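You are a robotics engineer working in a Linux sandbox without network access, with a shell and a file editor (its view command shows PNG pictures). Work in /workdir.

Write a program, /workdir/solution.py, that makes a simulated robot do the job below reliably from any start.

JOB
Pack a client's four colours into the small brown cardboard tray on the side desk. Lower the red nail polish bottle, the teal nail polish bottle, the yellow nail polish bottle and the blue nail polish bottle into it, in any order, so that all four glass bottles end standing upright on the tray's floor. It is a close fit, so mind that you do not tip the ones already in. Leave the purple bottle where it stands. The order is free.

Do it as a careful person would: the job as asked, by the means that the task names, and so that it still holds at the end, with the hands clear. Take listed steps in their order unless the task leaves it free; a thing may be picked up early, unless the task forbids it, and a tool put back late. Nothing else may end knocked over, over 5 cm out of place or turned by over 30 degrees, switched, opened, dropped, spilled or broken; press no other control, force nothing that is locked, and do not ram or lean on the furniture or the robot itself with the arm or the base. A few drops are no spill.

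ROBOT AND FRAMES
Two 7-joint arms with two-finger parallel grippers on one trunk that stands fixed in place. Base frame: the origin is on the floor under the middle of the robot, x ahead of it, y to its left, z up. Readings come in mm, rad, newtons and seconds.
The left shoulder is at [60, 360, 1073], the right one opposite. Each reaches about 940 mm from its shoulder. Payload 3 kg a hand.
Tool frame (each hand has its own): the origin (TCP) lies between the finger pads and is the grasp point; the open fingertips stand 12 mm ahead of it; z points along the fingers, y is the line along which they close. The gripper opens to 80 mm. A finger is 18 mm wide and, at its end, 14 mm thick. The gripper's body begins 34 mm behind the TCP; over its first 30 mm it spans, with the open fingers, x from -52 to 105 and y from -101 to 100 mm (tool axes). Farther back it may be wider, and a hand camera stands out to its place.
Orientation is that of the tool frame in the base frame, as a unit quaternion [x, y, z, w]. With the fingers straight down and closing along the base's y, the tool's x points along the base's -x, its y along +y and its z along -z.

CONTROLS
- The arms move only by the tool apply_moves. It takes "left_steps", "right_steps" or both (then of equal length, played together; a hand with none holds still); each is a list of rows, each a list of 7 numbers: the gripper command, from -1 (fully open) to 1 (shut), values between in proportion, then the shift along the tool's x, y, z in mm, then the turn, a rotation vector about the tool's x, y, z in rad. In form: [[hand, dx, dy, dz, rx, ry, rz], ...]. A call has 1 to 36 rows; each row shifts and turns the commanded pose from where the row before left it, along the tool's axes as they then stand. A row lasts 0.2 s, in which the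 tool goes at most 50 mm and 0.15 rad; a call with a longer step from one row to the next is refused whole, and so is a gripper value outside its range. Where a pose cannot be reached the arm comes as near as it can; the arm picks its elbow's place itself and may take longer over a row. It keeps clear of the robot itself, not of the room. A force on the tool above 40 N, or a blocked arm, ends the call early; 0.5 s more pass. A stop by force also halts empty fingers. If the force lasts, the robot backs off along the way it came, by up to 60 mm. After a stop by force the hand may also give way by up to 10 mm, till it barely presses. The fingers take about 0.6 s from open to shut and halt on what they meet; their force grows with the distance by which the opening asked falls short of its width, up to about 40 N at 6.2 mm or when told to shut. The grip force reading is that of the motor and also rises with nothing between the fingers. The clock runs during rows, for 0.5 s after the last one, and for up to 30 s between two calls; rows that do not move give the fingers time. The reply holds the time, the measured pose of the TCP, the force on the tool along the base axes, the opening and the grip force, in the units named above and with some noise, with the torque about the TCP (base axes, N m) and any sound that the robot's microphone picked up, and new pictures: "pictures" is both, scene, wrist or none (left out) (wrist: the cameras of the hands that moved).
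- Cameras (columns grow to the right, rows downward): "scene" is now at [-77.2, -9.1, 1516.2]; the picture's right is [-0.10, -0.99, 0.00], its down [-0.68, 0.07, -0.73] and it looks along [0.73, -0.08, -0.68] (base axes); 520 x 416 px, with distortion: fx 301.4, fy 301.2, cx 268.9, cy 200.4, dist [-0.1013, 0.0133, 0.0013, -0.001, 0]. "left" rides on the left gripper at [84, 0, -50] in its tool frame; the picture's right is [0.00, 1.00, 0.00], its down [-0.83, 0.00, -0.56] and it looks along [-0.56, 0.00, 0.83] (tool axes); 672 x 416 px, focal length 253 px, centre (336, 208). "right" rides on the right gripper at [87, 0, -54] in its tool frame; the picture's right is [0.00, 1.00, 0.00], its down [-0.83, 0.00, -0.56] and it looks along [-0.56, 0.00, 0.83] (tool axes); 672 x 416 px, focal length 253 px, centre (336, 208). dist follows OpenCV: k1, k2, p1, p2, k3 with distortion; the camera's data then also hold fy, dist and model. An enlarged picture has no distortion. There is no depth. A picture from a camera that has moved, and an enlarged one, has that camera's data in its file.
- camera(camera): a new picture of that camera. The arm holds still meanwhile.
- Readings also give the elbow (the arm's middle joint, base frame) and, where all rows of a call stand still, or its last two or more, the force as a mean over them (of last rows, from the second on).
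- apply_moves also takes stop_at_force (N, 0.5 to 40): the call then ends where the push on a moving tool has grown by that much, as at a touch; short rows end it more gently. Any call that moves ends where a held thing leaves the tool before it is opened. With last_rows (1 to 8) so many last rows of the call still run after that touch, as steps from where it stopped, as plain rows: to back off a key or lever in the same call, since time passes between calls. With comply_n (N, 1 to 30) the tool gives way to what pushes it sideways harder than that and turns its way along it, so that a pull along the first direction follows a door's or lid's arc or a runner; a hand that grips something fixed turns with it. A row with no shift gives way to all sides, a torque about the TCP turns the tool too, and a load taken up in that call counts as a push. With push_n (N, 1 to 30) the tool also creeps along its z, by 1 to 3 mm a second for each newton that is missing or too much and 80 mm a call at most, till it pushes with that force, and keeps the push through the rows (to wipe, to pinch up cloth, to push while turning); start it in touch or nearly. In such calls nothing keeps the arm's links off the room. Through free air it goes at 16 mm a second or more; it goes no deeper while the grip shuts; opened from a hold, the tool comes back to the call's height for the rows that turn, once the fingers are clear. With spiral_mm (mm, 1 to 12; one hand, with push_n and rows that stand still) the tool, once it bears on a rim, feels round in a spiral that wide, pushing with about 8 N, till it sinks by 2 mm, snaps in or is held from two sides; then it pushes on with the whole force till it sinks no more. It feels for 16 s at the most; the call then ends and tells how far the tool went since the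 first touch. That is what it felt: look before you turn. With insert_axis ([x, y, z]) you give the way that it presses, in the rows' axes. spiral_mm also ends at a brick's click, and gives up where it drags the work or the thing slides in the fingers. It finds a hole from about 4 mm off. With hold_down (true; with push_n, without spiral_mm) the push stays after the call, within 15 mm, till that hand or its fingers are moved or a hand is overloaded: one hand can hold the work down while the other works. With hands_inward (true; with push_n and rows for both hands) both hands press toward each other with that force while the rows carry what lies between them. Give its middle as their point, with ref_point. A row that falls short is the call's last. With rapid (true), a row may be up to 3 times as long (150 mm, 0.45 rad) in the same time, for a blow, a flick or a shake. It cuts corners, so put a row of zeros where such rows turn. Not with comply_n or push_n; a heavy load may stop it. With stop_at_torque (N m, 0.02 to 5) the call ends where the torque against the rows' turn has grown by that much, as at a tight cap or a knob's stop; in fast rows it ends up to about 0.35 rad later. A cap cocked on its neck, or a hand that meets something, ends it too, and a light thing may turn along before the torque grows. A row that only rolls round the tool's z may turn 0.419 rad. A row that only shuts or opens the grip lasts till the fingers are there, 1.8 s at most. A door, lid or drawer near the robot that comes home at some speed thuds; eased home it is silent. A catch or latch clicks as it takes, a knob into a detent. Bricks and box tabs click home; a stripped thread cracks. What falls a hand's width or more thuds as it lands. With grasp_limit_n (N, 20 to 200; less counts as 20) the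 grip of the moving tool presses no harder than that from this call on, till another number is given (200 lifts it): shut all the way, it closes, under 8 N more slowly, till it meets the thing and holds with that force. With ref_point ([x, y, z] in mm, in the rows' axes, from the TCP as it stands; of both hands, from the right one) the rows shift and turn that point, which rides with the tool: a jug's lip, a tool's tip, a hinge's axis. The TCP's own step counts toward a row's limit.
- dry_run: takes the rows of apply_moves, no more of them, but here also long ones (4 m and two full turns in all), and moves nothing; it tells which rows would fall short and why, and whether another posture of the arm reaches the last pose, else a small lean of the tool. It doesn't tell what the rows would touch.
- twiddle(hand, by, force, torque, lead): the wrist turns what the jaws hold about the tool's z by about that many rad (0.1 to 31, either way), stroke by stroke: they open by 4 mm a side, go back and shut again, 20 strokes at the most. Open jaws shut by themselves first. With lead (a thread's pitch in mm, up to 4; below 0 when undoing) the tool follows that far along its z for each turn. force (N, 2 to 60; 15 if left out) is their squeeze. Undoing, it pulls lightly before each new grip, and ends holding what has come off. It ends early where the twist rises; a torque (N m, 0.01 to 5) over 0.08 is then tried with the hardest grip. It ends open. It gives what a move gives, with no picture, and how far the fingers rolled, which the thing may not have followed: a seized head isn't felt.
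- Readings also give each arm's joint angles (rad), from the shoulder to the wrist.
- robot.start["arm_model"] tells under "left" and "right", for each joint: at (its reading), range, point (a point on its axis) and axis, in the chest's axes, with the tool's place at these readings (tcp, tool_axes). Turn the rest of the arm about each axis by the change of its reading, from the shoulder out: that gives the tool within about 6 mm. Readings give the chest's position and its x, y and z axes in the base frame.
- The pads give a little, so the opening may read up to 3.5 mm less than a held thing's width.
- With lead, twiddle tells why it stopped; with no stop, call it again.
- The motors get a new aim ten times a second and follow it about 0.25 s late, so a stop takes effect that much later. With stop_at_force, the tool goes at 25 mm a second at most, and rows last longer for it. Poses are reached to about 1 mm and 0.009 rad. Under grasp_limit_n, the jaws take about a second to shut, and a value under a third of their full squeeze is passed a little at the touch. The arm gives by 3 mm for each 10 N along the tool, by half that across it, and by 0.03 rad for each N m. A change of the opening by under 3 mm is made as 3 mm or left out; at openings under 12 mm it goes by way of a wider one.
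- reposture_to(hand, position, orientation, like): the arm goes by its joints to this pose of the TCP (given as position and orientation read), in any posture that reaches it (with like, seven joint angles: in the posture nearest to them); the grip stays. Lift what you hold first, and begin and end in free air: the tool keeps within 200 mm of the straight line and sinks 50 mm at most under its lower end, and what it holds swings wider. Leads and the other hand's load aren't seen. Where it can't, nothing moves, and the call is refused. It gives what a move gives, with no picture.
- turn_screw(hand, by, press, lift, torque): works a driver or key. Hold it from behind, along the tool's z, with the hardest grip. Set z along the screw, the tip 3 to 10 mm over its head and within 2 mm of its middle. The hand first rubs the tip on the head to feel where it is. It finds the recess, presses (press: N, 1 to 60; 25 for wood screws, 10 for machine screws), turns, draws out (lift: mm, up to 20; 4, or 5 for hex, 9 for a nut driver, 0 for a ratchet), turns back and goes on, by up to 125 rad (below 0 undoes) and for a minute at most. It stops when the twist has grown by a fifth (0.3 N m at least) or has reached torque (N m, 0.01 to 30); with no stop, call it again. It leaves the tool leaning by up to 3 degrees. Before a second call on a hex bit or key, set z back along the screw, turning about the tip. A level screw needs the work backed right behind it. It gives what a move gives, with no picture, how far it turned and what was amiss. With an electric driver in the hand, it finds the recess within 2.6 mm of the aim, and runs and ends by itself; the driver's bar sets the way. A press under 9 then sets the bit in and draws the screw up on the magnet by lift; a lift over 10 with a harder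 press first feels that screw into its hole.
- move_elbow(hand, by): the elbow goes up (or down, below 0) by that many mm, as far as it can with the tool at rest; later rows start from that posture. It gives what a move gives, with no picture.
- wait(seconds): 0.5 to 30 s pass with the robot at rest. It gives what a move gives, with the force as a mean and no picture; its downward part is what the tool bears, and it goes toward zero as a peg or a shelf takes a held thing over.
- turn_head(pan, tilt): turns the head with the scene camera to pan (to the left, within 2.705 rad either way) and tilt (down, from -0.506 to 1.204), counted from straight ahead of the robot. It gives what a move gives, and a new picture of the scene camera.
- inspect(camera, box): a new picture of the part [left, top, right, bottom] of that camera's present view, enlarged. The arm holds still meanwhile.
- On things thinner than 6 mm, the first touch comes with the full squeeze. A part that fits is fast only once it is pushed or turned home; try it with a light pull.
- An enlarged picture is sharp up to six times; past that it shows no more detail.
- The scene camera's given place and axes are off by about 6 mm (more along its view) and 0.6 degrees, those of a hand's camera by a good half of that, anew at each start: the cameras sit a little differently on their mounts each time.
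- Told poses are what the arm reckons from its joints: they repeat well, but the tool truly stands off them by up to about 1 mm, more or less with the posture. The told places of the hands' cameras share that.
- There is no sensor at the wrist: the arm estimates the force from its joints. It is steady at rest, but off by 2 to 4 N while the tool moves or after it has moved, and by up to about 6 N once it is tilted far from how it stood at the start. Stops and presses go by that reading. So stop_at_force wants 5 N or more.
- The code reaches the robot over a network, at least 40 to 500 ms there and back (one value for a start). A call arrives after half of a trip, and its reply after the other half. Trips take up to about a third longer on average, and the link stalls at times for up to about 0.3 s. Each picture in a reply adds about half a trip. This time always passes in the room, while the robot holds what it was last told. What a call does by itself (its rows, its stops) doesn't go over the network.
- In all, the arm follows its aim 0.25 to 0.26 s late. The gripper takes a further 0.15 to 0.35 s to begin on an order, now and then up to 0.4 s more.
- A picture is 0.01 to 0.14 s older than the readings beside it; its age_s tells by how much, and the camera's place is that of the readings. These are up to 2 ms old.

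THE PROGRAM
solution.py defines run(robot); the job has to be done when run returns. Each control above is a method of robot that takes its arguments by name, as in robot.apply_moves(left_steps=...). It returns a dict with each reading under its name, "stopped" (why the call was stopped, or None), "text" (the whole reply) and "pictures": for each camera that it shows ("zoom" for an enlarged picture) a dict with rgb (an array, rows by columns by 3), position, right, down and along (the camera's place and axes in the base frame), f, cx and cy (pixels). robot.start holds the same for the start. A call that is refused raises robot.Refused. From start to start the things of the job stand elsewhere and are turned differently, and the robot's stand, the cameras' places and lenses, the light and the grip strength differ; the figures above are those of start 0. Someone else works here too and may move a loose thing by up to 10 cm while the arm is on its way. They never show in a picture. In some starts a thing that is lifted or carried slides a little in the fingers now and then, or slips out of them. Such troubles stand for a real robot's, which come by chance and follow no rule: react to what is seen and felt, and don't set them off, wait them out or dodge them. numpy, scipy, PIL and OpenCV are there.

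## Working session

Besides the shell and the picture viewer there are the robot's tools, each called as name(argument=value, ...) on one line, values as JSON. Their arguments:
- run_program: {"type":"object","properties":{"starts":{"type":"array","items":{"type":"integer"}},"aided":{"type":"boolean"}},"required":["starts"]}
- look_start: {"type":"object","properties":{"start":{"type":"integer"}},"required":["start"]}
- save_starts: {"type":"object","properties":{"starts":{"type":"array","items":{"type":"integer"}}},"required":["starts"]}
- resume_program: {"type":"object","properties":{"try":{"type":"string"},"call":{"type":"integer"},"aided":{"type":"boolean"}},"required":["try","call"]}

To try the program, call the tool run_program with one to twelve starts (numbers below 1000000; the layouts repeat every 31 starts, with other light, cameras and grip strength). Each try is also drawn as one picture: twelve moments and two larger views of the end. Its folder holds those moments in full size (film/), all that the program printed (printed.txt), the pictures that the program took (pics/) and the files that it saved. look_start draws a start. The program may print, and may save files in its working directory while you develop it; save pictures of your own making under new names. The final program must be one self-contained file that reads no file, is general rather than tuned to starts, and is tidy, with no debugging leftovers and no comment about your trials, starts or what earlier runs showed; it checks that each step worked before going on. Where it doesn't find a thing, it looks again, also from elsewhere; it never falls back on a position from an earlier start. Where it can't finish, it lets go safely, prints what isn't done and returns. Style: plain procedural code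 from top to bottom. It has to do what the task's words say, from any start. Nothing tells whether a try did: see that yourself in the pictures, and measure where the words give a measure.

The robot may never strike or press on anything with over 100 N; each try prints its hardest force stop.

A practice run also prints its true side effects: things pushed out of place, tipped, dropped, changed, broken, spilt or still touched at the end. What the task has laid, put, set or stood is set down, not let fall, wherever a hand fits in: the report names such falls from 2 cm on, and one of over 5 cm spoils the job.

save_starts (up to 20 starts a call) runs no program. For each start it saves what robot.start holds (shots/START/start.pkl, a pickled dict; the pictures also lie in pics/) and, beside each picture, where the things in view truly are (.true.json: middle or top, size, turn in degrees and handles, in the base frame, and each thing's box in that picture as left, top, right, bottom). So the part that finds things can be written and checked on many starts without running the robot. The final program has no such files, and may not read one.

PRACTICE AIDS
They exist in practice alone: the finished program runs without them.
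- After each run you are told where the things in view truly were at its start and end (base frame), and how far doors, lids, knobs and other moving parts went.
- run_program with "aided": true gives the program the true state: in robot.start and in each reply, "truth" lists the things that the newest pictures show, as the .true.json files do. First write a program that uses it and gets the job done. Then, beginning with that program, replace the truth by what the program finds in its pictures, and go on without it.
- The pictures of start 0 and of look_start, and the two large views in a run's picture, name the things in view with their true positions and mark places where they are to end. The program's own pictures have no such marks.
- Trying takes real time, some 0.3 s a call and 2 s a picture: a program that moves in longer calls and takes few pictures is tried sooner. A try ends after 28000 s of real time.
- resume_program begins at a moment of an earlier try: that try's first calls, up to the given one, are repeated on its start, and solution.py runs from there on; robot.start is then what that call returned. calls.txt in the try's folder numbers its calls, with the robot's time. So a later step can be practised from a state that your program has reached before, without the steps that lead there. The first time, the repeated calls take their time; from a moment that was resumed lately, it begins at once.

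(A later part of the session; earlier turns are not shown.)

```bash
cd /workdir; sed -n 760,1120p src/main.py; cat mk.sh; cat src/dev.py; cat src/hook_drop.py; cat dl.sh
```

```text
def holding(w, hand):
    return finger_gap(w, hand) > 10 and w["reply"][hand + "_gripper_force"] > 8


def rows_along(start, path, gap, speed):
    """Rows of at most speed mm that lead through the poses of a path; poses close together share a row."""
    def size(a, b):
        return max(length(b[0] - a[0]) / speed, length(turn_between(a[1], b[1])) / 0.13)

    rows, (p, R) = [], start
    for pose, following in zip(path, path[1:] + [None]):
        if following and size((p, R), following) <= 1:
            continue
        count = max(1, int(np.ceil(size((p, R), pose))))
        shift, turn = (pose[0] - p) / count, turn_between(R, pose[1]) @ R / count
        rows += [[1 - gap / 40, *(shift @ R @ turned(turn * i)).tolist(), *turn.tolist()] for i in range(count)]
        p, R = pose
    return rows


def follow(w, hand, path, gap, speed=40.0, rest=1, look=False, **options):
    """Move along a path with a finger gap. True if the hand got to its end."""
    rows = rows_along(tool_pose(w, hand), path, gap, speed) + [[1 - gap / 40, 0, 0, 0, 0, 0, 0]] * rest
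    for i in range(0, len(rows), 36):
        if look and i + 36 >= len(rows):
            options["pictures"] = "wrist"
        w["reply"] = w["robot"].apply_moves(**{hand + "_steps": rows[i:i + 36]}, **options)
        if w["reply"]["stopped"]:
            return False
    p, R = tool_pose(w, hand)
    return length(p - path[-1][0]) < 5 and length(turn_between(R, path[-1][1])) < 0.05


def reachable(w, hand, path):
    """Ask the robot whether the hand can follow a path from where it is."""
    rows = rows_along(tool_pose(w, hand), path, 40, 40)
    poses, (p, R) = [], tool_pose(w, hand)
    for row in rows:
        p, R = p + R @ row[1:4], R @ turned(row[4:])
        poses.append((p, R))
    poses = [tool_pose(w, hand)] + poses[::-1][::len(poses) // 37 + 1][::-1]
    rows = [[0, *((p1 - p0) @ R0).tolist(), *(turn_between(R0, R1) @ R0).tolist()] for (p0, R0), (p1, R1) in zip(poses, poses[1:])]
    return hand + " hand would fall short" not in w["robot"].dry_run(**{hand + "_steps": rows})


def rise(w, hand, gap, look=False):
    return follow(w, hand, [raised(tool_pose(w, hand))], gap, 20, look=look)


def travel(w, hand, goal, gap, look=False):
    """Take an empty hand over the desk to a pose, with the other hand out of the way."""
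    if w["hand"] not in (None, hand):
        park(w, w["hand"])
    w["hand"] = hand
    return follow(w, hand, travel_path(hand, tool_pose(w, hand), goal), gap, look=look)


def park(w, hand):
    home = (shoulder_of(hand) + [340, 0, -60], tool_axes(0, 0))
    if length(tool_pose(w, hand)[0] - home[0]) > 10:
        follow(w, hand, travel_path(hand, tool_pose(w, hand), home), 60, rest=0)
    if w["hand"] == hand:
        w["hand"] = None


def look_down(w, point, height):
    """Two pictures of a place on the desk, taken some way apart by the hand that gets there best."""
    above, options = (point * [1, 1, 0] + (DESK + height - CAP) * UP, np.eye(3)), []
    for hand in SIDE:
        ps, Rs, cost = stances(w, hand, above, 80, obstacles(w), (TILTS > 0.2) & (TILTS < 0.65))
        at = np.unravel_index(cost.argmin(), cost.shape)
        options.append((cost[at] + 4 * (hand != w["hand"]), hand, ps[at], Rs[at]))
    cost, hand, p, R = min(options, key=lambda option: option[0])
    if not np.isfinite(cost):
        return []
    p = p - R @ [60, 0, -38] * [1, 1, 0]
    return [hand_view(w, hand) for side in (-1, 1)
            if travel(w, hand, (p + 35 * side * R[:, 1], R), 70, look=True) or hand in w["reply"].get("pictures", {})]


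def study(w, point, misses=0):
    """Look closely at a place, from elsewhere after each miss. False if the tray turns out not to be where it was."""
    views = look_down(w, point + 45 * CIRCLE[7 * misses % 16] * (misses > 0), 150 + 20 * (misses % 3))
    if not all([check_tray(w, view) for view in views]):
        return False
    observe(w, views)
    return True


def survey(w):
    """Find the tray and the bottles afresh: roughly with the head camera, then with a hand camera."""
    for hand in SIDE:
        park(w, hand)
    head = camera_of(w["reply"].get("pictures", {}).get("scene") or w["robot"].start["pictures"]["scene"])
    first = w["tray"][0] if w["tray"] else at_height(head, head["centre"], DESK)
    w.update(tray=None, bottles={}, doubtful=set())
    for aim in [first] + [np.array([x, y, DESK]) for x in (750, 450) for y in (0, -400, 400)]:
        w["tray"] = find_tray(w, scene_view(w, aim), aim, 350)
        if w["tray"]:
            break
    else:
        return False
    view = scene_view(w, w["tray"][0])
    w["tray"] = rough = find_tray(w, view, w["tray"][0], 60) or w["tray"]
    observe(w, [view])
    w["desk"] = desk_outline(view, rough[0]) + [p for p, _ in w["bottles"].values()] + list(placed(100 * CORNERS, rough))
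    for height in (160, 200, 130):
        views = look_down(w, rough[0], height)
        trays = [tray for tray in (find_tray(dict(w, bottles={}), view, rough[0], 140) for view in views) if tray]
        if trays:
            break
    else:
        return False
    w["tray"] = (np.mean([p for p, _ in trays], 0), trays[0][1])
    shift = w["tray"][0] - rough[0]
    w["bottles"] = {colour: (p + shift, R) for colour, (p, R) in w["bottles"].items()}
    observe(w, views)
    if any(colour not in w["bottles"] for colour in COLOURS):
        observe(w, look_down(w, w["tray"][0], 205))
    return True


# ---------------------------------------------------------------- handling a bottle

def take(w, step):
    """Check the bottle from above and from close by, then grip it. Returns its pose in the tool frame, or None."""
    hand, colour, (height, twist), (p, R) = step["hand"], step["colour"], step["hold"], step["pick"]
    planned, gap = w["bottles"][colour], pick_gap(height, twist)
    if not travel(w, hand, (p, R), gap, look=True):
        w["ruled out"].append((hand, p, R))
        return None
    view = hand_view(w, hand)
    w["lost"] = not check_tray(w, view)
    observe(w, [view], focus=colour)
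    seen = w["bottles"][colour]
    if w["lost"] or colour in w["doubtful"] or apart(seen, planned) > 6:
        return None
    p = p + grip_point(seen, height) - grip_point(planned, height)
    if (follow(w, hand, [(p + 45 * UP, R)], gap, 20, rest=0) and follow(w, hand, [(p, R)], gap, 5, look=True, stop_at_force=9)
            and still_there(w, hand_view(w, hand), colour)):
        follow(w, hand, [(p, R)], 0, rest=0)
        if holding(w, hand) and 0.7 < finger_gap(w, hand) / WIDTH[height] < 1.2:
            p, R = tool_pose(w, hand)
            w["bottles"][colour] = seen = swung(seen, height, twist)
            offset, axes = (grip_point(seen, height) - p) @ R * [1, 0, 1], R.T @ seen[1]
            return offset - height * axes[:, 2], axes
        follow(w, hand, [tool_pose(w, hand)], gap, rest=2)
    rise(w, hand, gap)
    w["ruled out"].append((hand, p, R))
    w["doubtful"].add(colour)
    return None


def resting_pose(w, step, held):
    """The tool pose at which the held bottle rests on its goal."""
    goal, R = step["goal"] if step["slot"] is None else slot_pose(w, step["slot"]), step["place"][1]
    R = turned(UP * (turn_between(step["goal"][1], goal[1]) @ UP)) @ R
    askew = np.cross(R @ held[1][:, 2], goal[1][:, 2])
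    if length(askew) > 0.05:
        R = turned(askew) @ R
    return goal[0] - R @ held[0], R


def touch_down(w, hand, goal, firmly):
    """Lower a held bottle gently, if firmly then till it bears on something. Returns how far above the goal it stopped.

    A bottle that lies, or stands in a leaning hand, must not be pressed down: that would prise its cap off."""
    p, R = goal
    here = tool_pose(w, hand)[0]
    if follow(w, hand, [(np.append(p[:2], here[2]), R), (p + 3.5 * UP, R)], 0, 5, rest=0, stop_at_force=7) and firmly:
        for depth in (4, 10):
            follow(w, hand, [(p - depth * UP, R)], 0, 1.5, rest=0, stop_at_force=7)
            here = tool_pose(w, hand)[0]
            lag = here[2] - p[2] + depth
            if w["reply"]["stopped"]:
                break
            if lag > 2.2:
                follow(w, hand, [(here + (lag - 1) * UP, R)], 0, 2, rest=0)
                break
    return tool_pose(w, hand)[0][2] - p[2]


def let_go(w, hand, look=False):
    gap = finger_gap(w, hand) + RELEASE_PLAY
    follow(w, hand, [tool_pose(w, hand)], gap, rest=2)
    return rise(w, hand, gap, look)


def set_down(w, step, held):
    """Lower the held bottle onto its goal and let go there. False if it met something on the way, or slipped out."""
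    hand, colour = step["hand"], step["colour"]
    p, R = resting_pose(w, step, held)
    above = touch_down(w, hand, (p, R), upright(step["goal"]) and R[2, 2] < -0.8)
    if holding(w, hand) and above > 6:
        w["reply"] = {**w["reply"], **w["robot"].camera(camera=hand)}
        held = see_in_hand(w, hand, colour, held)[1]
        above = tool_pose(w, hand)[0][2] - resting_pose(w, step, held)[0][2]
    if not holding(w, hand) or above > 6:
        return False
    p, R = tool_pose(w, hand)
    foot, axes = p + R @ held[0], R @ held[1]
    w["bottles"][colour] = (standing(w, foot, np.arctan2(axes[1, 0], axes[0, 0])) if upright(step["goal"])
                            else (foot, bottle_axes(np.arctan2(axes[1, 2], axes[0, 2]), np.arccos(axes[2, 2]))))
    w["slipped"].discard(colour)
    if let_go(w, hand, look=True):
        observe(w, [hand_view(w, hand)])
    if step["slot"] is None:
        w["doubtful"].add(colour)
    return True


def deliver(w, step, held):
    """Lift the held bottle, carry it low to its goal and set it down; if that goes wrong, take it back."""
    hand, colour = step["hand"], step["colour"]
    back = dict(step, slot=None, goal=w["bottles"][colour], place=tool_pose(w, hand))
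    height, lifted = 12.0, False
    for attempt in range(10):
        if lifted and length((resting_pose(w, step, held)[0] - tool_pose(w, hand)[0])[:2]) < 4:
            if set_down(w, step, held):
                return
            if step is back or not holding(w, hand):
                break
            w["lost"], lifted, step = True, False, back
        path, height = carry_path(w, hand, colour, held, tool_pose(w, hand), resting_pose(w, step, held), height)
        arrived = follow(w, hand, path if lifted else path[:1], 0, 22, look=True)
        if not holding(w, hand):
            break
        if arrived:
            view, held = see_in_hand(w, hand, colour, held)
            w["lost"] = w["lost"] or not check_tray(w, view)
            observe(w, [view], [other for other in COLOURS if other != colour])
        else:
            w["ruled out"].append((hand, *step["place"]))
        if not arrived or w["lost"] or attempt > 5 or -held[0] @ held[1][:, 2] > CAP + 16:
            step = back
        lifted = True
    if holding(w, hand):
        put_down(w, hand)
    else:
        print(f"The {colour} bottle slipped out of the fingers.")
        w["slipped"].add(colour)
        rise(w, hand, 0)
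        w["reply"] = w["robot"].wait(seconds=1.5)
    w["bottles"][colour] = standing(w, tool_pose(w, hand)[0], 0)
    w["doubtful"].add(colour)


def put_down(w, hand):
    """Set down whatever the hand holds right where it is."""
    p, R = tool_pose(w, hand)
    follow(w, hand, [(np.append(p[:2], DESK + 15), R)], 0, 4, stop_at_force=7)
    let_go(w, hand)


def carry_out(w, step):
    """Do one step, provided that the arm can go all of its way."""
    hand, pick, place = step["hand"], step["pick"], step["place"]
    if w["hand"] not in (None, hand):
        park(w, w["hand"])
    there = travel_path(hand, tool_pose(w, hand), pick) + [pick]
    onward = sweep(hand, (pick[0] + 45 * UP, pick[1]), (place[0] + 45 * UP, place[1])) + [place, raised(place)]
    if not reachable(w, hand, there + onward):
        w["ruled out"].append((hand, *(place if reachable(w, hand, there) else pick)))
        return
    held = take(w, step)
    if held:
        deliver(w, step, held)


def pack(w):
    """Work till all four bottles are seen standing in the tray, or nothing more can be done."""
    surveys, misses, checked = 0, 0, False
    for _ in range(90):
        doubtful = [colour for colour in WANTED if colour in w["doubtful"]]
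        if w["lost"]:
            if surveys == 5:
                return
            surveys += 1
            w["lost"] = not survey(w)
        elif doubtful:
            w["lost"] = not study(w, w["bottles"][doubtful[0]][0], misses)
            misses = misses + 1 if doubtful[0] in w["doubtful"] else 0
            w["lost"] = w["lost"] or misses % 3 == 2
        elif step := plan(w):
            carry_out(w, step)
            checked = False
        elif not checked:
            w["lost"], checked = not study(w, w["tray"][0]), True
        elif len(standing_in_tray(w)) < len(WANTED):
            w["lost"], w["ruled out"] = True, []
        else:
            return


def run(robot):
    w = {"robot": robot, "reply": robot.start, "hand": None, "mounts": {}, "tray": None, "bottles": {},
         "doubtful": set(), "slipped": set(), "lost": True, "desk": [], "ruled out": []}
    for hand in SIDE:
        hand_view(w, hand)
    try:
        pack(w)
    except robot.Refused as refusal:
        print("A move was refused:", refusal)
    for hand in SIDE:
        if holding(w, hand):
            put_down(w, hand)
        park(w, hand)
    missing = [colour for colour in WANTED if colour not in standing_in_tray(w) or colour in w["doubtful"]]
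    print("Not seen standing in the tray: " + ", ".join(missing) if missing else "All four bottles stand in the tray.")
#!/bin/bash
# mk.sh [hookfile "python settings"]
cd /workdir
if [ -z "$1" ]; then cat src/main.py src/dev.py > solution.py; else
(cat src/main.py; sed '/^#HOOK/,$d' src/dev.py; echo "$2"; cat src/$1.py; sed -n '/^#HOOK/,$p' src/dev.py) > solution.py; fi
python -m py_compile solution.py


# ================================================================ development wrapper
import pickle as _pickle, time as _time
_LOG = []; _T = {}
def _say(*a):
    print(*a, file=open("dbg.txt", "a"))
def _fmt(pose):
    a = pose[1][:, 2]
    return f"{np.round(pose[0] + 19 * a, 1)} tilt {np.degrees(np.arccos(min(a[2], 1))):.0f} head {np.degrees(np.arctan2(a[1], a[0]) if a[2] < .99 else np.arctan2(pose[1][1, 0], pose[1][0, 0])):.0f}"
def _true(pose):
    ts = [t for t in _T.get("truth", []) if t["name"] == "nail polish bottle"]
    if not ts: return ""
    c = pose[0] + 19 * pose[1][:, 2]; t = min(ts, key=lambda t: length(c - t["centre"]))
    return f"| err {np.round(c - t['centre'], 1)} tilt {t['tilt']} yaw {t['yaw']}"
class _Proxy:
    def __init__(s, r): s.r = r; s.start = r.start; s.Refused = r.Refused; s.n = 0
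    def __getattr__(s, k):
        def call(**a):
            r = getattr(s.r, k)(**a); s.n += 1
            if r.get("pictures"): _T["truth"] = r.get("truth", []); _LOG.append((s.n, k, r))
            if k == "apply_moves":
                h = "left" if "left_steps" in a else "right"
                _say(f"  #{s.n} t={r['time_s']} {h} rows {len(a[h + '_steps'])} p {r[h + '_position']} gap {r[h + '_finger_gap']} el {np.round(r[h + '_elbow']).astype(int)} F {r[h + '_wrist_force']}", (r["stopped"] or "")[:110], "PIC" * bool(r.get("pictures")), *[v for kk, v in r.items() if "sound" in kk or "heard" in kk or "short" in kk])
            elif k == "dry_run": _say(f"  #{s.n} dry", r["text"][:130])
            else: _say(f"  #{s.n}", k)
            return r
        return call
def _wrap(name, after):
    f = globals()[name]
    def g(*a, **k):
        t = _time.process_time(); before = dict(a[0]["bottles"]); r = f(*a, **k); after(r, before, _time.process_time() - t, *a, **k); return r
    globals()[name] = g
def _obs(r, before, dt, w, views, colours=None, focus=None):
    _say(f"observe {len(views)} focus {focus} doubtful {w['doubtful'] or ''} {dt:.1f}s")
    for c, b in w["bottles"].items():
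        if before.get(c) is not b: _say("     ", c, _fmt(b), _true(b))
_wrap("observe", _obs)
_wrap("see_in_hand", lambda r, b, dt, w, hand, c, held: _say("in hand", c, _fmt(w["bottles"][c]), _true(w["bottles"][c]), "grip at %.1f" % (-r[1][0] @ r[1][1][:, 2])))
_wrap("plan", lambda s, b, dt, w: _say("PLAN", s and (s["colour"], s["hand"], s["slot"], s["hold"], _fmt(s["goal"]), [(round(np.degrees(swing_of(s["hand"], *s[k]))), round(np.degrees(np.arccos(min(1, -s[k][1][2, 2]))))) for k in ("pick", "place")]), f"{dt:.1f}s"))
_wrap("check_tray", lambda r, b, dt, w, v: _say("tray", r, np.round(w["tray"][0], 1), round(np.degrees(np.arctan2(w["tray"][1][1, 0], w["tray"][1][0, 0])), 1)))
_wrap("survey", lambda r, b, dt, w: _say("SURVEY", r, w["tray"] and np.round(w["tray"][0], 1), list(w["bottles"])))
_wrap("touch_down", lambda r, b, dt, *a: _say("touch %.1f" % r))
_wrap("carry_path", lambda r, b, dt, *a: _say("   height", r[1]))
#HOOK
_run = run
def run(robot):
    try:
        _run(_Proxy(robot))
    finally:
        _pickle.dump(_LOG, open("log.pkl", "wb"))
_follow = follow; _H = {"n": 0}
def follow(w, hand, path, gap, speed=40.0, rest=1, look=False, **options):
    if "rng" not in _H:
        _H["rng"] = np.random.default_rng(int(abs(w["tray"][0][1] if w["tray"] else sum(w["robot"].start["left_position"])) * 10) + SEED)
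        _H["when"] = _H["rng"].integers(1, 5)
    if gap == 0 and speed == 22 and len(path) > 5 and in_tray(w, path[-1][0]):
        _H["n"] += 1
        if _H["n"] == _H["when"]:
            d = _H["rng"].uniform(*RANGE)
            k = max(1, sum(length(p - path[-1][0]) > d for p, _ in path))
            rows = rows_along(tool_pose(w, hand), path[:k], 0, 22) + [[0.3, 0, 0, 0, 0, 0, 0]] * 2
            rows[-3][0] = 0.3
            _say("FORCED DROP", _H["when"], round(d))
            w["reply"] = w["robot"].apply_moves(**{hand + "_steps": rows})
            return False
    return _follow(w, hand, path, gap, speed, rest, look, **options)
#!/bin/bash
grep -v "^tray True\|   height\|dry every\|^observe" runs/$1/dbg.txt | sed 's/ el \[[^]]*\] F \[[^]]*\]//' | cut -c1-${3:-135} | sed -n "${2:-1,400}p"
```

```bash
cd /workdir; ./mk.sh hook_drop "SEED=0; RANGE=(5,60)"; ls runs | tail -12
```

```text
012_start12
012_start13
012_start9
013_start14
013_start15
013_start16
013_start9
014_start17
014_start18
014_start19
014_start20
014_start21
```

run_program(starts=[19,20,22], aided=true)

```text
start 19: the program ran to its end; ended at 255 s after 95 calls; force stops 0; side effects: none; picture: runs/015_start19/film.png
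truly, at the start (base frame, mm): nail polish bottle middle [787.0, 19.0, 789.0], turned -45.0 degrees; trinket tray top [787.0, -151.0, 773.0], turned -47.0 degrees; nail polish bottle middle [681.0, -45.0, 789.0], turned -45.0 degrees; nail polish bottle middle [617.0, -151.0, 789.0], turned -45.0 degrees; nail polish bottle middle [688.0, -264.0, 789.0], turned -45.0 degrees; nail polish bottle cap middle [688.0, -264.0, 826.0], turned -45.0 degrees; nail polish bottle cap middle [617.0, -151.0, 826.0], turned -45.0 degrees; nail polish bottle cap middle [681.0, -45.0, 826.0], turned -45.0 degrees; nail polish bottle cap middle [787.0, 19.0, 826.0], turned -45.0 degrees; nail art chest first left drawer middle [424.0, -667.0, 907.0], slid to 0.0 (shut 0.0, open 92.0); nail polish bottle cap middle [851.0, -313.0, 826.0], turned -45.0 degrees; nail art chest second left drawer middle [424.0, -667.0, 858.0], slid to 0.0 (shut 0.0, open 92.0); nail polish bottle middle [851.0, -313.0, 789.0], turned -45.0 degrees; trinket tray middle [787.0, -151.0, 788.0], turned -45.0 degrees; nail art chest third left drawer middle [424.0, -667.0, 809.0], slid to 0.0 (shut 0.0, open 92.0); nail art chest fourth left drawer middle [424.0, -667.0, 760.0], slid to -0.0 (shut 0.0, open 92.0)
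truly, at the end (base frame, mm): nail polish bottle middle [752.0, -148.0, 792.0], turned -26.0 degrees; trinket tray top [785.0, -153.0, 773.0], turned -47.0 degrees; nail polish bottle middle [780.0, -120.0, 792.0], turned -46.0 degrees; nail polish bottle middle [817.0, -157.0, 792.0], turned -40.0 degrees; nail polish bottle middle [788.0, -186.0, 792.0], turned -51.0 degrees; nail art chest first left drawer middle [424.0, -667.0, 907.0], slid to 0.0 (shut 0.0, open 92.0); nail art chest second left drawer middle [424.0, -667.0, 858.0], slid to 0.0 (shut 0.0, open 92.0); nail art chest third left drawer middle [424.0, -667.0, 809.0], slid to 0.0 (shut 0.0, open 92.0); nail art chest first centre drawer middle [355.0, -736.0, 907.0], slid to 0.0 (shut 0.0, open 92.0); nail art chest fourth left drawer middle [424.0, -667.0, 760.0], slid to -0.0 (shut 0.0, open 92.0); nail art chest second centre drawer middle [355.0, -736.0, 858.0], slid to 0.0 (shut 0.0, open 92.0); nail art chest middle [361.0, -742.0, 840.0], turned -135.0 degrees; nail art chest third centre drawer middle [355.0, -736.0, 809.0], slid to 0.0 (shut 0.0, open 92.0); nail polish bottle cap middle [752.0, -148.0, 829.0], turned -26.0 degrees
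truly, parts that move: nail art chest first left drawer slides from 0 (shut) to 92 (open) mm: 0 at the start, 0 to 0 on the way, 0 at the end; nail art chest second left drawer slides from 0 (shut) to 92 (open) mm: 0 at the start, 0 to 0 on the way, 0 at the end; nail art chest third left drawer slides from 0 (shut) to 92 (open) mm: 0 at the start, 0 to 0 on the way, 0 at the end; nail art chest fourth left drawer slides from 0 (shut) to 92 (open) mm: -0 at the start, -0 to -0 on the way, -0 at the end; nail art chest first centre drawer slides from 0 (shut) to 92 (open) mm: 0 at the start, 0 to 0 on the way, 0 at the end; nail art chest second centre drawer slides from 0 (shut) to 92 (open) mm: 0 at the start, 0 to 0 on the way, 0 at the end; nail art chest third centre drawer slides from 0 (shut) to 92 (open) mm: 0 at the start, 0 to 0 on the way, 0 at the end
The red bottle slipped out of the fingers.
All four bottles stand in the tray.

start 20: the program ran to its end; ended at 355 s after 132 calls; force stops 0; side effects: none; picture: runs/015_start20/film.png
truly, at the start (base frame, mm): nail polish bottle middle [797.0, 203.0, 789.0], turned -45.0 degrees; trinket tray top [797.0, 33.0, 773.0], turned -47.0 degrees; nail polish bottle middle [691.0, 139.0, 789.0], turned -45.0 degrees; nail polish bottle middle [627.0, 33.0, 789.0], turned -45.0 degrees; nail polish bottle middle [698.0, -80.0, 789.0], turned -45.0 degrees; nail polish bottle cap middle [698.0, -80.0, 826.0], turned -45.0 degrees; nail polish bottle cap middle [691.0, 139.0, 826.0], turned -45.0 degrees; nail polish bottle cap middle [627.0, 33.0, 826.0], turned -45.0 degrees; nail polish bottle cap middle [797.0, 203.0, 826.0], turned -45.0 degrees; nail polish bottle cap middle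 [861.0, -129.0, 826.0], turned -45.0 degrees; nail polish bottle middle [861.0, -129.0, 789.0], turned -45.0 degrees; trinket tray middle [797.0, 33.0, 788.0], turned -45.0 degrees
truly, at the end (base frame, mm): nail polish bottle middle [765.0, 37.0, 792.0], turned 67.0 degrees; trinket tray top [797.0, 33.0, 773.0], turned -47.0 degrees; nail polish bottle middle [792.0, 66.0, 792.0], turned -44.0 degrees; nail polish bottle middle [829.0, 30.0, 792.0], turned -43.0 degrees; nail polish bottle middle [800.0, 0.0, 792.0], turned -40.0 degrees; nail art chest first left drawer middle [424.0, -667.0, 907.0], slid to 0.0 (shut 0.0, open 92.0); nail art chest second left drawer middle [424.0, -667.0, 858.0], slid to 0.0 (shut 0.0, open 92.0); nail art chest third left drawer middle [424.0, -667.0, 809.0], slid to 0.0 (shut 0.0, open 92.0); nail art chest first centre drawer middle [355.0, -736.0, 907.0], slid to 0.0 (shut 0.0, open 92.0); nail art chest fourth left drawer middle [424.0, -667.0, 760.0], slid to -0.0 (shut 0.0, open 92.0); nail art chest second centre drawer middle [355.0, -736.0, 858.0], slid to 0.0 (shut 0.0, open 92.0); nail art chest middle [361.0, -742.0, 840.0], turned -135.0 degrees; nail art chest third centre drawer middle [355.0, -736.0, 809.0], slid to 0.0 (shut 0.0, open 92.0)
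truly, parts that move: nail art chest first left drawer slides from 0 (shut) to 92 (open) mm: 0 at the start, 0 to 0 on the way, 0 at the end; nail art chest second left drawer slides from 0 (shut) to 92 (open) mm: 0 at the start, 0 to 0 on the way, 0 at the end; nail art chest third left drawer slides from 0 (shut) to 92 (open) mm: 0 at the start, 0 to 0 on the way, 0 at the end; nail art chest first centre drawer slides from 0 (shut) to 92 (open) mm: 0 at the start, 0 to 0 on the way, 0 at the end; nail art chest fourth left drawer slides from 0 (shut) to 92 (open) mm: -0 at the start, -0 to -0 on the way, -0 at the end; nail art chest second centre drawer slides from 0 (shut) to 92 (open) mm: 0 at the start, 0 to 0 on the way, 0 at the end; nail art chest third centre drawer slides from 0 (shut) to 92 (open) mm: 0 at the start, 0 to 0 on the way, 0 at the end
The red bottle slipped out of the fingers.
The red bottle slipped out of the fingers.
All four bottles stand in the tray.

start 22: the program ran to its end; ended at 760 s after 234 calls; force stops 0; side effects: desk polish tipped; picture: runs/015_start22/film.png
truly, at the start (base frame, mm): nail polish bottle middle [667.0, 139.0, 789.0], turned -45.0 degrees; trinket tray top [667.0, -30.0, 773.0], turned -47.0 degrees; nail polish bottle middle [561.0, 76.0, 789.0], turned -45.0 degrees; nail polish bottle middle [497.0, -30.0, 789.0], turned -45.0 degrees; nail polish bottle middle [568.0, -144.0, 789.0], turned -45.0 degrees; nail polish bottle cap middle [730.0, -193.0, 826.0], turned -45.0 degrees; nail polish bottle cap middle [568.0, -144.0, 826.0], turned -45.0 degrees; nail polish bottle middle [730.0, -193.0, 789.0], turned -45.0 degrees; nail polish bottle cap middle [561.0, 76.0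, 826.0], turned -45.0 degrees; nail polish bottle cap middle [667.0, 139.0, 826.0], turned -45.0 degrees; trinket tray middle [667.0, -30.0, 788.0], turned -45.0 degrees; nail polish bottle cap middle [497.0, -30.0, 826.0], turned -45.0 degrees
truly, at the end (base frame, mm): nail polish bottle middle [748.0, 50.0, 789.0], turned -48.0 degrees; trinket tray top [667.0, -30.0, 773.0], turned -47.0 degrees; nail polish bottle middle [667.0, -18.0, 787.0], turned 144.0 degrees; nail polish bottle middle [497.0, -30.0, 789.0], turned -45.0 degrees; nail polish bottle middle [667.0, -150.0, 789.0], turned -40.0 degrees; nail art chest first left drawer middle [424.0, -667.0, 907.0], slid to 0.0 (shut 0.0, open 92.0); nail art chest second left drawer middle [424.0, -667.0, 858.0], slid to 0.0 (shut 0.0, open 92.0); nail art chest third left drawer middle [424.0, -667.0, 809.0], slid to 0.0 (shut 0.0, open 92.0); nail polish bottle cap middle [667.0, -150.0, 826.0], turned -40.0 degrees; nail polish bottle cap middle [497.0, -30.0, 826.0], turned -45.0 degrees; nail art chest first centre drawer middle [355.0, -736.0, 907.0], slid to 0.0 (shut 0.0, open 92.0); nail art chest fourth left drawer middle [424.0, -667.0, 760.0], slid to -0.0 (shut 0.0, open 92.0); nail art chest second centre drawer middle [355.0, -736.0, 858.0], slid to 0.0 (shut 0.0, open 92.0); nail polish bottle cap middle [730.0, -193.0, 826.0], turned -45.0 degrees; nail art chest middle [361.0, -742.0, 840.0], turned -135.0 degrees; nail art chest third centre drawer middle [355.0, -736.0, 809.0], slid to 0.0 (shut 0.0, open 92.0)
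truly, parts that move: nail art chest first left drawer slides from 0 (shut) to 92 (open) mm: 0 at the start, 0 to 0 on the way, 0 at the end; nail art chest second left drawer slides from 0 (shut) to 92 (open) mm: 0 at the start, 0 to 0 on the way, 0 at the end; nail art chest third left drawer slides from 0 (shut) to 92 (open) mm: 0 at the start, 0 to 0 on the way, 0 at the end; nail art chest fourth left drawer slides from 0 (shut) to 92 (open) mm: -0 at the start, -0 to -0 on the way, -0 at the end; nail art chest first centre drawer slides from 0 (shut) to 92 (open) mm: 0 at the start, 0 to 0 on the way, 0 at the end; nail art chest second centre drawer slides from 0 (shut) to 92 (open) mm: 0 at the start, 0 to 0 on the way, 0 at the end; nail art chest third centre drawer slides from 0 (shut) to 92 (open) mm: 0 at the start, 0 to 0 on the way, 0 at the end
The teal bottle slipped out of the fingers.
Not seen standing in the tray: red, teal, yellow, blue
```

```bash
cd /workdir; ./dl.sh 015_start22 "1,330" 150 | grep -v "^  #.* \(right\|left\) rows" | head -150
```

```text
  #3 turn_head
  #4 inspect
  #5 turn_head
  #6 inspect
      red [668.5 137.  789. ] tilt 0 head 0 | err [ 1.5 -2.   0. ] tilt 0 yaw -45.0
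      teal [559.2  73.1 789. ] tilt 0 head -25 | err [-1.8 -2.9  0. ] tilt 0 yaw -45.0
      yellow [494.7 -33.9 789. ] tilt 0 head 44 | err [-2.3 -3.9  0. ] tilt 0 yaw -45.0
      blue [ 565.5 -149.3  789. ] tilt 0 head 0 | err [-2.5 -5.3  0. ] tilt 0 yaw -45.0
      purple [ 730.3 -201.   789. ] tilt 0 head 0 | err [162.3 -57.    0. ] tilt 0 yaw -45.0
      teal [561.9  76.2 789. ] tilt 0 head 39 | err [0.9 0.2 0. ] tilt 0 yaw -45.0
      purple [ 730.3 -192.5  789. ] tilt 0 head 0 | err [0.3 0.5 0. ] tilt 0 yaw -45.0
SURVEY True [667.3 -30.2 770. ] ['red', 'teal', 'yellow', 'blue', 'purple']
PLAN ('red', 'right', 0, (58.0, 0.0), '[700.2 -34.1 792. ] tilt 0 head -45', [(-1, 14), (2, 14)]) 0.5s
      red [667.3 139.7 789. ] tilt 0 head 0 | err [0.3 0.7 0. ] tilt 0 yaw -45.0
in hand red [667.3 139.6 836.8] tilt 0 head 0 | err [ 0.3  0.6 -0.2] tilt 0 yaw -45.0 grip at 57.2
in hand red [700.6 -33.9 836.5] tilt 0 head -15 | err [0.6 0.1 0.5] tilt 1 yaw -60.0 grip at 56.9
touch 0.6
PLAN ('blue', 'right', 1, (58.0, 0.0), '[671.2 -63.1 792. ] tilt 0 head -45', [(3, 7), (1, 7)]) 0.4s
      blue [ 568.8 -143.   789. ] tilt 0 head 0 | err [0.8 1.  0. ] tilt 0 yaw -45.0
in hand blue [ 568.4 -143.4  835.1] tilt 0 head 0 | err [ 0.4  0.6 -0.9] tilt 0 yaw -45.0 grip at 58.5
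in hand blue [670.6 -62.6 837.1] tilt 1 head 5 | err [0.6 0.4 0.1] tilt 1 yaw -40.0 grip at 58.1
touch -0.1
PLAN ('teal', 'left', 2, (58.0, 0.0), '[663.7   3.  792. ] tilt 0 head -46', [(-2, 7), (5, 7)]) 0.3s
      teal [561.8  75.  789. ] tilt 0 head 45 | err [ 0.8 -1.   0. ] tilt 0 yaw -45.0
in hand teal [562.2  75.3 835.8] tilt 1 head 45 | err [ 1.2 -0.7 -0.2] tilt 0 yaw -45.0 grip at 58.0
FORCED DROP 3 6
  #41 wait
      red [703.9 -36.5 792. ] tilt 0 head 0 | err [ 1.9 -0.5  0. ] tilt 0 yaw -58.0
      teal [662.2 -12.4 807.9] tilt 83 head -56 | err [-1.8  2.6 12.9] tilt 58 yaw -59.0
      blue [672.2 -64.3 792. ] tilt 0 head 0 | err [ 1.2 -1.3  0. ] tilt 0 yaw -40.0
PLAN ('red', 'right', None, (58.0, 0.0), '[748.2  50.  789. ] tilt 0 head 0', [(7, 14), (1, 14)]) 5.0s
      red [702.6 -35.6 792. ] tilt 0 head 0 | err [0.6 0.4 0. ] tilt 0 yaw -58.0
in hand red [701.1 -35.5 848.1] tilt 0 head -0 | err [0.1 0.5 0.1] tilt 0 yaw -58.0 grip at 58.2
in hand red [748.2  50.1 851.5] tilt 0 head 10 | err [1.2 0.1 0.5] tilt 0 yaw -48.0 grip at 58.0
touch 0.6
      red [748.8  50.3 789. ] tilt 0 head 0 | err [0.8 0.3 0. ] tilt 0 yaw -48.0
      teal [658.4 -14.9 785.5] tilt 90 head -82 | err [-4.6  1.1 -9.5] tilt 57 yaw -60.0
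      purple [ 730.5 -189.9  789. ] tilt 0 head 0 | err [0.5 3.1 0. ] tilt 0 yaw -45.0
      blue [670.1 -63.8 792. ] tilt 0 head 0 | err [ 0.1 -0.8  0. ] tilt 0 yaw -40.0
      purple [ 730.4 -192.4  789. ] tilt 0 head 0 | err [0.4 0.6 0. ] tilt 0 yaw -45.0
PLAN ('blue', 'right', None, (58.0, 0.0), '[ 667.7 -149.5  789. ] tilt 0 head 0', [(6, 7), (-1, 7)]) 4.6s
      blue [670.1 -63.6 792. ] tilt 0 head 0 | err [ 0.1 -0.6  0. ] tilt 0 yaw -40.0
      purple [ 730.1 -192.   789. ] tilt 0 head 0 | err [0.1 1.  0. ] tilt 0 yaw -45.0
PLAN ('blue', 'right', None, (58.0, 0.0), '[ 667.7 -149.8  789. ] tilt 0 head 0', [(6, 7), (-1, 7)]) 4.5s
      blue [670.1 -63.5 792. ] tilt 0 head 0 | err [ 0.1 -0.5  0. ] tilt 0 yaw -40.0
      purple [ 730.3 -191.9  789. ] tilt 0 head 0 | err [0.3 1.1 0. ] tilt 0 yaw -45.0
PLAN ('blue', 'right', None, (58.0, 0.0), '[ 667.7 -149.8  789. ] tilt 0 head 0', [(6, 7), (-1, 7)]) 4.6s
      blue [670.  -63.8 792. ] tilt 0 head 0 | err [-0.  -0.8  0. ] tilt 0 yaw -40.0
      purple [ 730.4 -192.3  789. ] tilt 0 head 0 | err [0.4 0.7 0. ] tilt 0 yaw -45.0
PLAN ('blue', 'right', None, (58.0, 0.0), '[ 667.7 -149.8  789. ] tilt 0 head 0', [(6, 7), (-1, 7)]) 4.2s
      blue [670.  -63.6 792. ] tilt 0 head 0 | err [-0.  -0.6  0. ] tilt 0 yaw -40.0
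      purple [ 730.3 -192.   789. ] tilt 0 head 0 | err [0.3 1.  0. ] tilt 0 yaw -45.0
PLAN ('blue', 'right', None, (58.0, 0.0), '[ 667.5 -149.7  789. ] tilt 0 head 0', [(6, 7), (-1, 7)]) 5.1s
      blue [670.  -63.3 792. ] tilt 0 head 0 | err [ 0.  -0.3  0. ] tilt 0 yaw -40.0
      purple [ 730.4 -191.7  789. ] tilt 0 head 0 | err [0.4 1.3 0. ] tilt 0 yaw -45.0
PLAN ('blue', 'right', None, (58.0, 0.0), '[ 667.7 -149.5  789. ] tilt 0 head 0', [(6, 7), (-1, 7)]) 3.4s
      blue [669.8 -63.6 792. ] tilt 0 head 0 | err [-0.2 -0.6  0. ] tilt 0 yaw -40.0
      purple [ 730.2 -191.9  789. ] tilt 0 head 0 | err [0.2 1.1 0. ] tilt 0 yaw -45.0
PLAN ('blue', 'right', None, (58.0, 0.0), '[ 667.5 -149.7  789. ] tilt 0 head 0', [(6, 7), (-1, 7)]) 4.2s
      blue [670.1 -63.3 792. ] tilt 0 head 0 | err [ 0.1 -0.3  0. ] tilt 0 yaw -40.0
      purple [ 730.4 -191.8  789. ] tilt 0 head 0 | err [0.4 1.2 0. ] tilt 0 yaw -45.0
PLAN ('blue', 'right', None, (58.0, 0.0), '[ 667.7 -149.5  789. ] tilt 0 head 0', [(6, 7), (-1, 7)]) 5.0s
      blue [670.  -63.7 792. ] tilt 0 head 0 | err [ 0.  -0.7  0. ] tilt 0 yaw -40.0
      purple [ 730.4 -192.1  789. ] tilt 0 head 0 | err [0.4 0.9 0. ] tilt 0 yaw -45.0
PLAN ('blue', 'right', None, (58.0, 0.0), '[ 667.7 -149.8  789. ] tilt 0 head 0', [(6, 7), (-1, 7)]) 4.7s
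      blue [670.4 -63.6 792. ] tilt 0 head 0 | err [ 0.4 -0.6  0. ] tilt 0 yaw -40.0
      purple [ 730.4 -191.7  789. ] tilt 0 head 0 | err [0.4 1.3 0. ] tilt 0 yaw -45.0
PLAN ('blue', 'right', None, (58.0, 0.0), '[ 667.9 -150.   789. ] tilt 0 head 0', [(6, 7), (-1, 7)]) 4.8s
      blue [670.  -63.5 792. ] tilt 0 head 0 | err [ 0.  -0.5  0. ] tilt 0 yaw -40.0
      purple [ 730.2 -191.8  789. ] tilt 0 head 0 | err [0.2 1.2 0. ] tilt 0 yaw -45.0
PLAN ('blue', 'right', None, (58.0, 0.0), '[ 667.7 -149.8  789. ] tilt 0 head 0', [(6, 7), (-1, 7)]) 4.7s
      blue [669.8 -63.8 792. ] tilt 0 head 0 | err [-0.2 -0.8  0. ] tilt 0 yaw -40.0
      purple [ 730.2 -192.   789. ] tilt 0 head 0 | err [0.2 1.  0. ] tilt 0 yaw -45.0
PLAN ('blue', 'right', None, (58.0, 0.0), '[ 667.7 -149.8  789. ] tilt 0 head 0', [(6, 7), (-1, 7)]) 5.0s
      blue [670.2 -63.8 792. ] tilt 0 head 0 | err [ 0.2 -0.8  0. ] tilt 0 yaw -40.0
      purple [ 730.4 -192.3  789. ] tilt 0 head 0 | err [0.4 0.7 0. ] tilt 0 yaw -45.0
PLAN ('blue', 'right', None, (58.0, 0.0), '[ 667.7 -149.8  789. ] tilt 0 head 0', [(6, 7), (-1, 7)]) 4.8s
      blue [670.3 -63.6 792. ] tilt 0 head 0 | err [ 0.3 -0.6  0. ] tilt 0 yaw -40.0
      purple [ 730.2 -191.7  789. ] tilt 0 head 0 | err [0.2 1.3 0. ] tilt 0 yaw -45.0
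PLAN ('blue', 'right', None, (58.0, 0.0), '[ 667.5 -149.7  789. ] tilt 0 head 0', [(6, 7), (-1, 7)]) 5.0s
      blue [670.5 -63.7 792. ] tilt 0 head 0 | err [ 0.5 -0.7  0. ] tilt 0 yaw -40.0
      purple [ 730.6 -192.1  789. ] tilt 0 head 0 | err [0.6 0.9 0. ] tilt 0 yaw -45.0
PLAN ('blue', 'right', None, (58.0, 0.0), '[ 667.9 -149.7  789. ] tilt 0 head 0', [(6, 7), (-1, 7)]) 4.9s
      blue [669.9 -63.5 792. ] tilt 0 head 0 | err [-0.1 -0.5  0. ] tilt 0 yaw -40.0
      purple [ 730.3 -192.   789. ] tilt 0 head 0 | err [0.3 1.  0. ] tilt 0 yaw -45.0
PLAN ('blue', 'right', None, (58.0, 0.0), '[ 667.5 -149.7  789. ] tilt 0 head 0', [(6, 7), (-1, 7)]) 5.0s
      blue [670.  -63.7 792. ] tilt 0 head 0 | err [ 0.  -0.7  0. ] tilt 0 yaw -40.0
      purple [ 730.4 -192.3  789. ] tilt 0 head 0 | err [0.4 0.7 0. ] tilt 0 yaw -45.0
PLAN ('blue', 'right', None, (58.0, 0.0), '[ 667.5 -149.7  789. ] tilt 0 head 0', [(6, 7), (-1, 7)]) 5.1s
      blue [670.  -63.4 792. ] tilt 0 head 0 | err [-0.  -0.4  0. ] tilt 0 yaw -40.0
      purple [ 730.2 -192.   789. ] tilt 0 head 0 | err [0.2 1.  0. ] tilt 0 yaw -45.0
PLAN ('blue', 'right', None, (58.0, 0.0), '[ 667.5 -149.7  789. ] tilt 0 head 0', [(6, 7), (-1, 7)]) 4.6s
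      blue [669.9 -63.7 792. ] tilt 0 head 0 | err [-0.1 -0.7  0. ] tilt 0 yaw -40.0
      purple [ 730.2 -191.7  789. ] tilt 0 head 0 | err [0.2 1.3 0. ] tilt 0 yaw -45.0
PLAN ('blue', 'right', None, (58.0, 0.0), '[ 667.5 -149.7  789. ] tilt 0 head 0', [(6, 7), (-1, 7)]) 4.0s
      blue [670.2 -63.9 792. ] tilt 0 head 0 | err [ 0.2 -0.9  0. ] tilt 0 yaw -40.0
      purple [ 730.2 -192.1  789. ] tilt 0 head 0 | err [0.2 0.9 0. ] tilt 0 yaw -45.0
PLAN ('blue', 'right', None, (58.0, 0.0), '[ 667.5 -149.7  789. ] tilt 0 head 0', [(6, 7), (-1, 7)]) 4.8s
      blue [669.9 -63.7 792. ] tilt 0 head 0 | err [-0.1 -0.7  0. ] tilt 0 yaw -40.0
      purple [ 730.4 -191.9  789. ] tilt 0 head 0 | err [0.4 1.1 0. ] tilt 0 yaw -45.0
PLAN ('blue', 'right', None, (58.0, 0.0), '[ 667.5 -149.7  789. ] tilt 0 head 0', [(6, 7), (-1, 7)]) 3.8s
      blue [670.2 -63.7 792. ] tilt 0 head 0 | err [ 0.2 -0.7  0. ] tilt 0 yaw -40.0
      purple [ 730.6 -192.2  789. ] tilt 0 head 0 | err [0.6 0.8 0. ] tilt 0 yaw -45.0
PLAN ('blue', 'right', None, (58.0, 0.0), '[ 667.9 -149.7  789. ] tilt 0 head 0', [(6, 7), (-1, 7)]) 4.7s
      blue [670.1 -63.6 792. ] tilt 0 head 0 | err [ 0.1 -0.6  0. ] tilt 0 yaw -40.0
      purple [ 730.2 -192.   789. ] tilt 0 head 0 | err [0.2 1.  0. ] tilt 0 yaw -45.0
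PLAN ('blue', 'right', None, (58.0, 0.0), '[ 667.7 -149.8  789. ] tilt 0 head 0', [(6, 7), (-1, 7)]) 4.3s
      blue [669.9 -63.8 792. ] tilt 0 head 0 | err [-0.1 -0.8  0. ] tilt 0 yaw -40.0
      purple [ 730.1 -191.9  789. ] tilt 0 head 0 | err [0.1 1.1 0. ] tilt 0 yaw -45.0
PLAN ('blue', 'right', None, (58.0, 0.0), '[ 667.7 -149.8  789. ] tilt 0 head 0', [(6, 7), (-1, 7)]) 4.6s
      blue [670.3 -63.8 792. ] tilt 0 head 0 | err [ 0.3 -0.8  0. ] tilt 0 yaw -40.0
      purple [ 730.2 -192.1  789. ] tilt 0 head 0 | err [0.2 0.9 0. ] tilt 0 yaw -45.0
PLAN ('blue', 'right', None, (58.0, 0.0), '[ 667.7 -149.8  789. ] tilt 0 head 0', [(6, 7), (-1, 7)]) 4.2s
      blue [669.7 -63.6 792. ] tilt 0 head 0 | err [-0.3 -0.6  0. ] tilt 0 yaw -40.0
      purple [ 730. -192.  789.] tilt 0 head 0 | err [0. 1. 0.] tilt 0 yaw -45.0
PLAN ('blue', 'right', None, (58.0, 0.0), '[ 667.5 -149.6  789. ] tilt 0 head 0', [(6, 7), (-1, 7)]) 4.4s
      blue [669.9 -63.6 792. ] tilt 0 head 0 | err [-0.1 -0.6  0. ] tilt 0 yaw -40.0
      purple [ 730.1 -192.   789. ] tilt 0 head 0 | err [0.1 1.  0. ] tilt 0 yaw -45.0
PLAN ('blue', 'right', None, (58.0, 0.0), '[ 667.3 -149.5  789. ] tilt 0 head 0', [(6, 7), (-1, 7)]) 5.3s
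      blue [670.1 -63.6 792. ] tilt 0 head 0 | err [ 0.1 -0.6  0. ] tilt 0 yaw -40.0
      purple [ 730.4 -192.1  789. ] tilt 0 head 0 | err [0.4 0.9 0. ] tilt 0 yaw -45.0
PLAN ('blue', 'right', None, (58.0, 0.0), '[ 667.5 -149.6  789. ] tilt 0 head 0', [(6, 7), (-1, 7)]) 5.3s
      blue [669.8 -63.8 792. ] tilt 0 head 0 | err [-0.2 -0.8  0. ] tilt 0 yaw -40.0
      purple [ 730.3 -192.3  789. ] tilt 0 head 0 | err [0.3 0.7 0. ] tilt 0 yaw -45.0
PLAN ('blue', 'right', None, (58.0, 0.0), '[ 667.5 -149.6  789. ] tilt 0 head 0', [(6, 7), (-1, 7)]) 4.0s
      blue [669.9 -63.8 792. ] tilt 0 head 0 | err [-0.1 -0.8  0. ] tilt 0 yaw -40.0
      purple [ 730.2 -192.1  789. ] tilt 0 head 0 | err [0.2 0.9 0. ] tilt 0 yaw -45.0
PLAN ('blue', 'right', None, (58.0, 0.0), '[ 667.3 -149.8  789. ] tilt 0 head 0', [(6, 7), (-1, 7)]) 4.7s
      blue [670.  -63.9 792. ] tilt 0 head 0 | err [ 0.  -0.9  0. ] tilt 0 yaw -40.0
      purple [ 730.2 -192.2  789. ] tilt 0 head 0 | err [0.2 0.8 0. ] tilt 0 yaw -45.0
PLAN ('blue', 'right', None, (58.0, 0.0), '[ 667.5 -150.   789. ] tilt 0 head 0', [(6, 7), (-1, 7)]) 5.1s
      blue [670.1 -63.3 792. ] tilt 0 head 0 | err [ 0.1 -0.3  0. ] tilt 0 yaw -40.0
      purple [ 730.6 -191.3  789. ] tilt 0 head 0 | err [0.6 1.7 0. ] tilt 0 yaw -45.0
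PLAN ('blue', 'right', None, (58.0, 0.0), '[ 667.5 -149.6  789. ] tilt 0 head 0', [(6, 7), (-1, 7)]) 5.1s
      blue [669.9 -63.8 792. ] tilt 0 head 0 | err [-0.1 -0.8  0. ] tilt 0 yaw -40.0
      purple [ 730.4 -191.7  789. ] tilt 0 head 0 | err [0.4 1.3 0. ] tilt 0 yaw -45.0
PLAN ('blue', 'right', None, (58.0, 0.0), '[ 667.7 -149.8  789. ] tilt 0 head 0', [(6, 7), (-1, 7)]) 4.8s
      blue [669.6 -63.8 792. ] tilt 0 head 0 | err [-0.4 -0.8  0. ] tilt 0 yaw -40.0
      purple [ 729.8 -191.6  789. ] tilt 0 head 0 | err [-0.2  1.4  0. ] tilt 0 yaw -45.0
PLAN ('blue', 'right', None, (58.0, 0.0), '[ 667.3 -149.8  789. ] tilt 0 head 0', [(6, 7), (-1, 7)]) 5.0s
      blue [669.9 -63.7 792. ] tilt 0 head 0 | err [-0.1 -0.7  0. ] tilt 0 yaw -40.0
      purple [ 730.1 -192.2  789. ] tilt 0 head 0 | err [0.1 0.8 0. ] tilt 0 yaw -45.0
PLAN ('blue', 'right', None, (58.0, 0.0), '[ 667.5 -150.   789. ] tilt 0 head 0', [(6, 7), (-1, 7)]) 4.9s
      blue [670.2 -63.6 792. ] tilt 0 head 0 | err [ 0.2 -0.6  0. ] tilt 0 yaw -40.0
      purple [ 730.4 -192.3  789. ] tilt 0 head 0 | err [0.4 0.7 0. ] tilt 0 yaw -45.0
PLAN ('blue', 'right', None, (58.0, 0.0), '[ 667.7 -149.8  789. ] tilt 0 head 0', [(6, 7), (-1, 7)]) 5.1s
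      blue [670.2 -63.8 792. ] tilt 0 head 0 | err [ 0.2 -0.8  0. ] tilt 0 yaw -40.0
      purple [ 730.3 -191.8  789. ] tilt 0 head 0 | err [0.3 1.2 0. ] tilt 0 yaw -45.0
PLAN ('blue', 'right', None, (58.0, 0.0), '[ 667.7 -149.8  789. ] tilt 0 head 0', [(6, 7), (-1, 7)]) 4.8s
      blue [669.9 -63.9 792. ] tilt 0 head 0 | err [-0.1 -0.9  0. ] tilt 0 yaw -40.0
```

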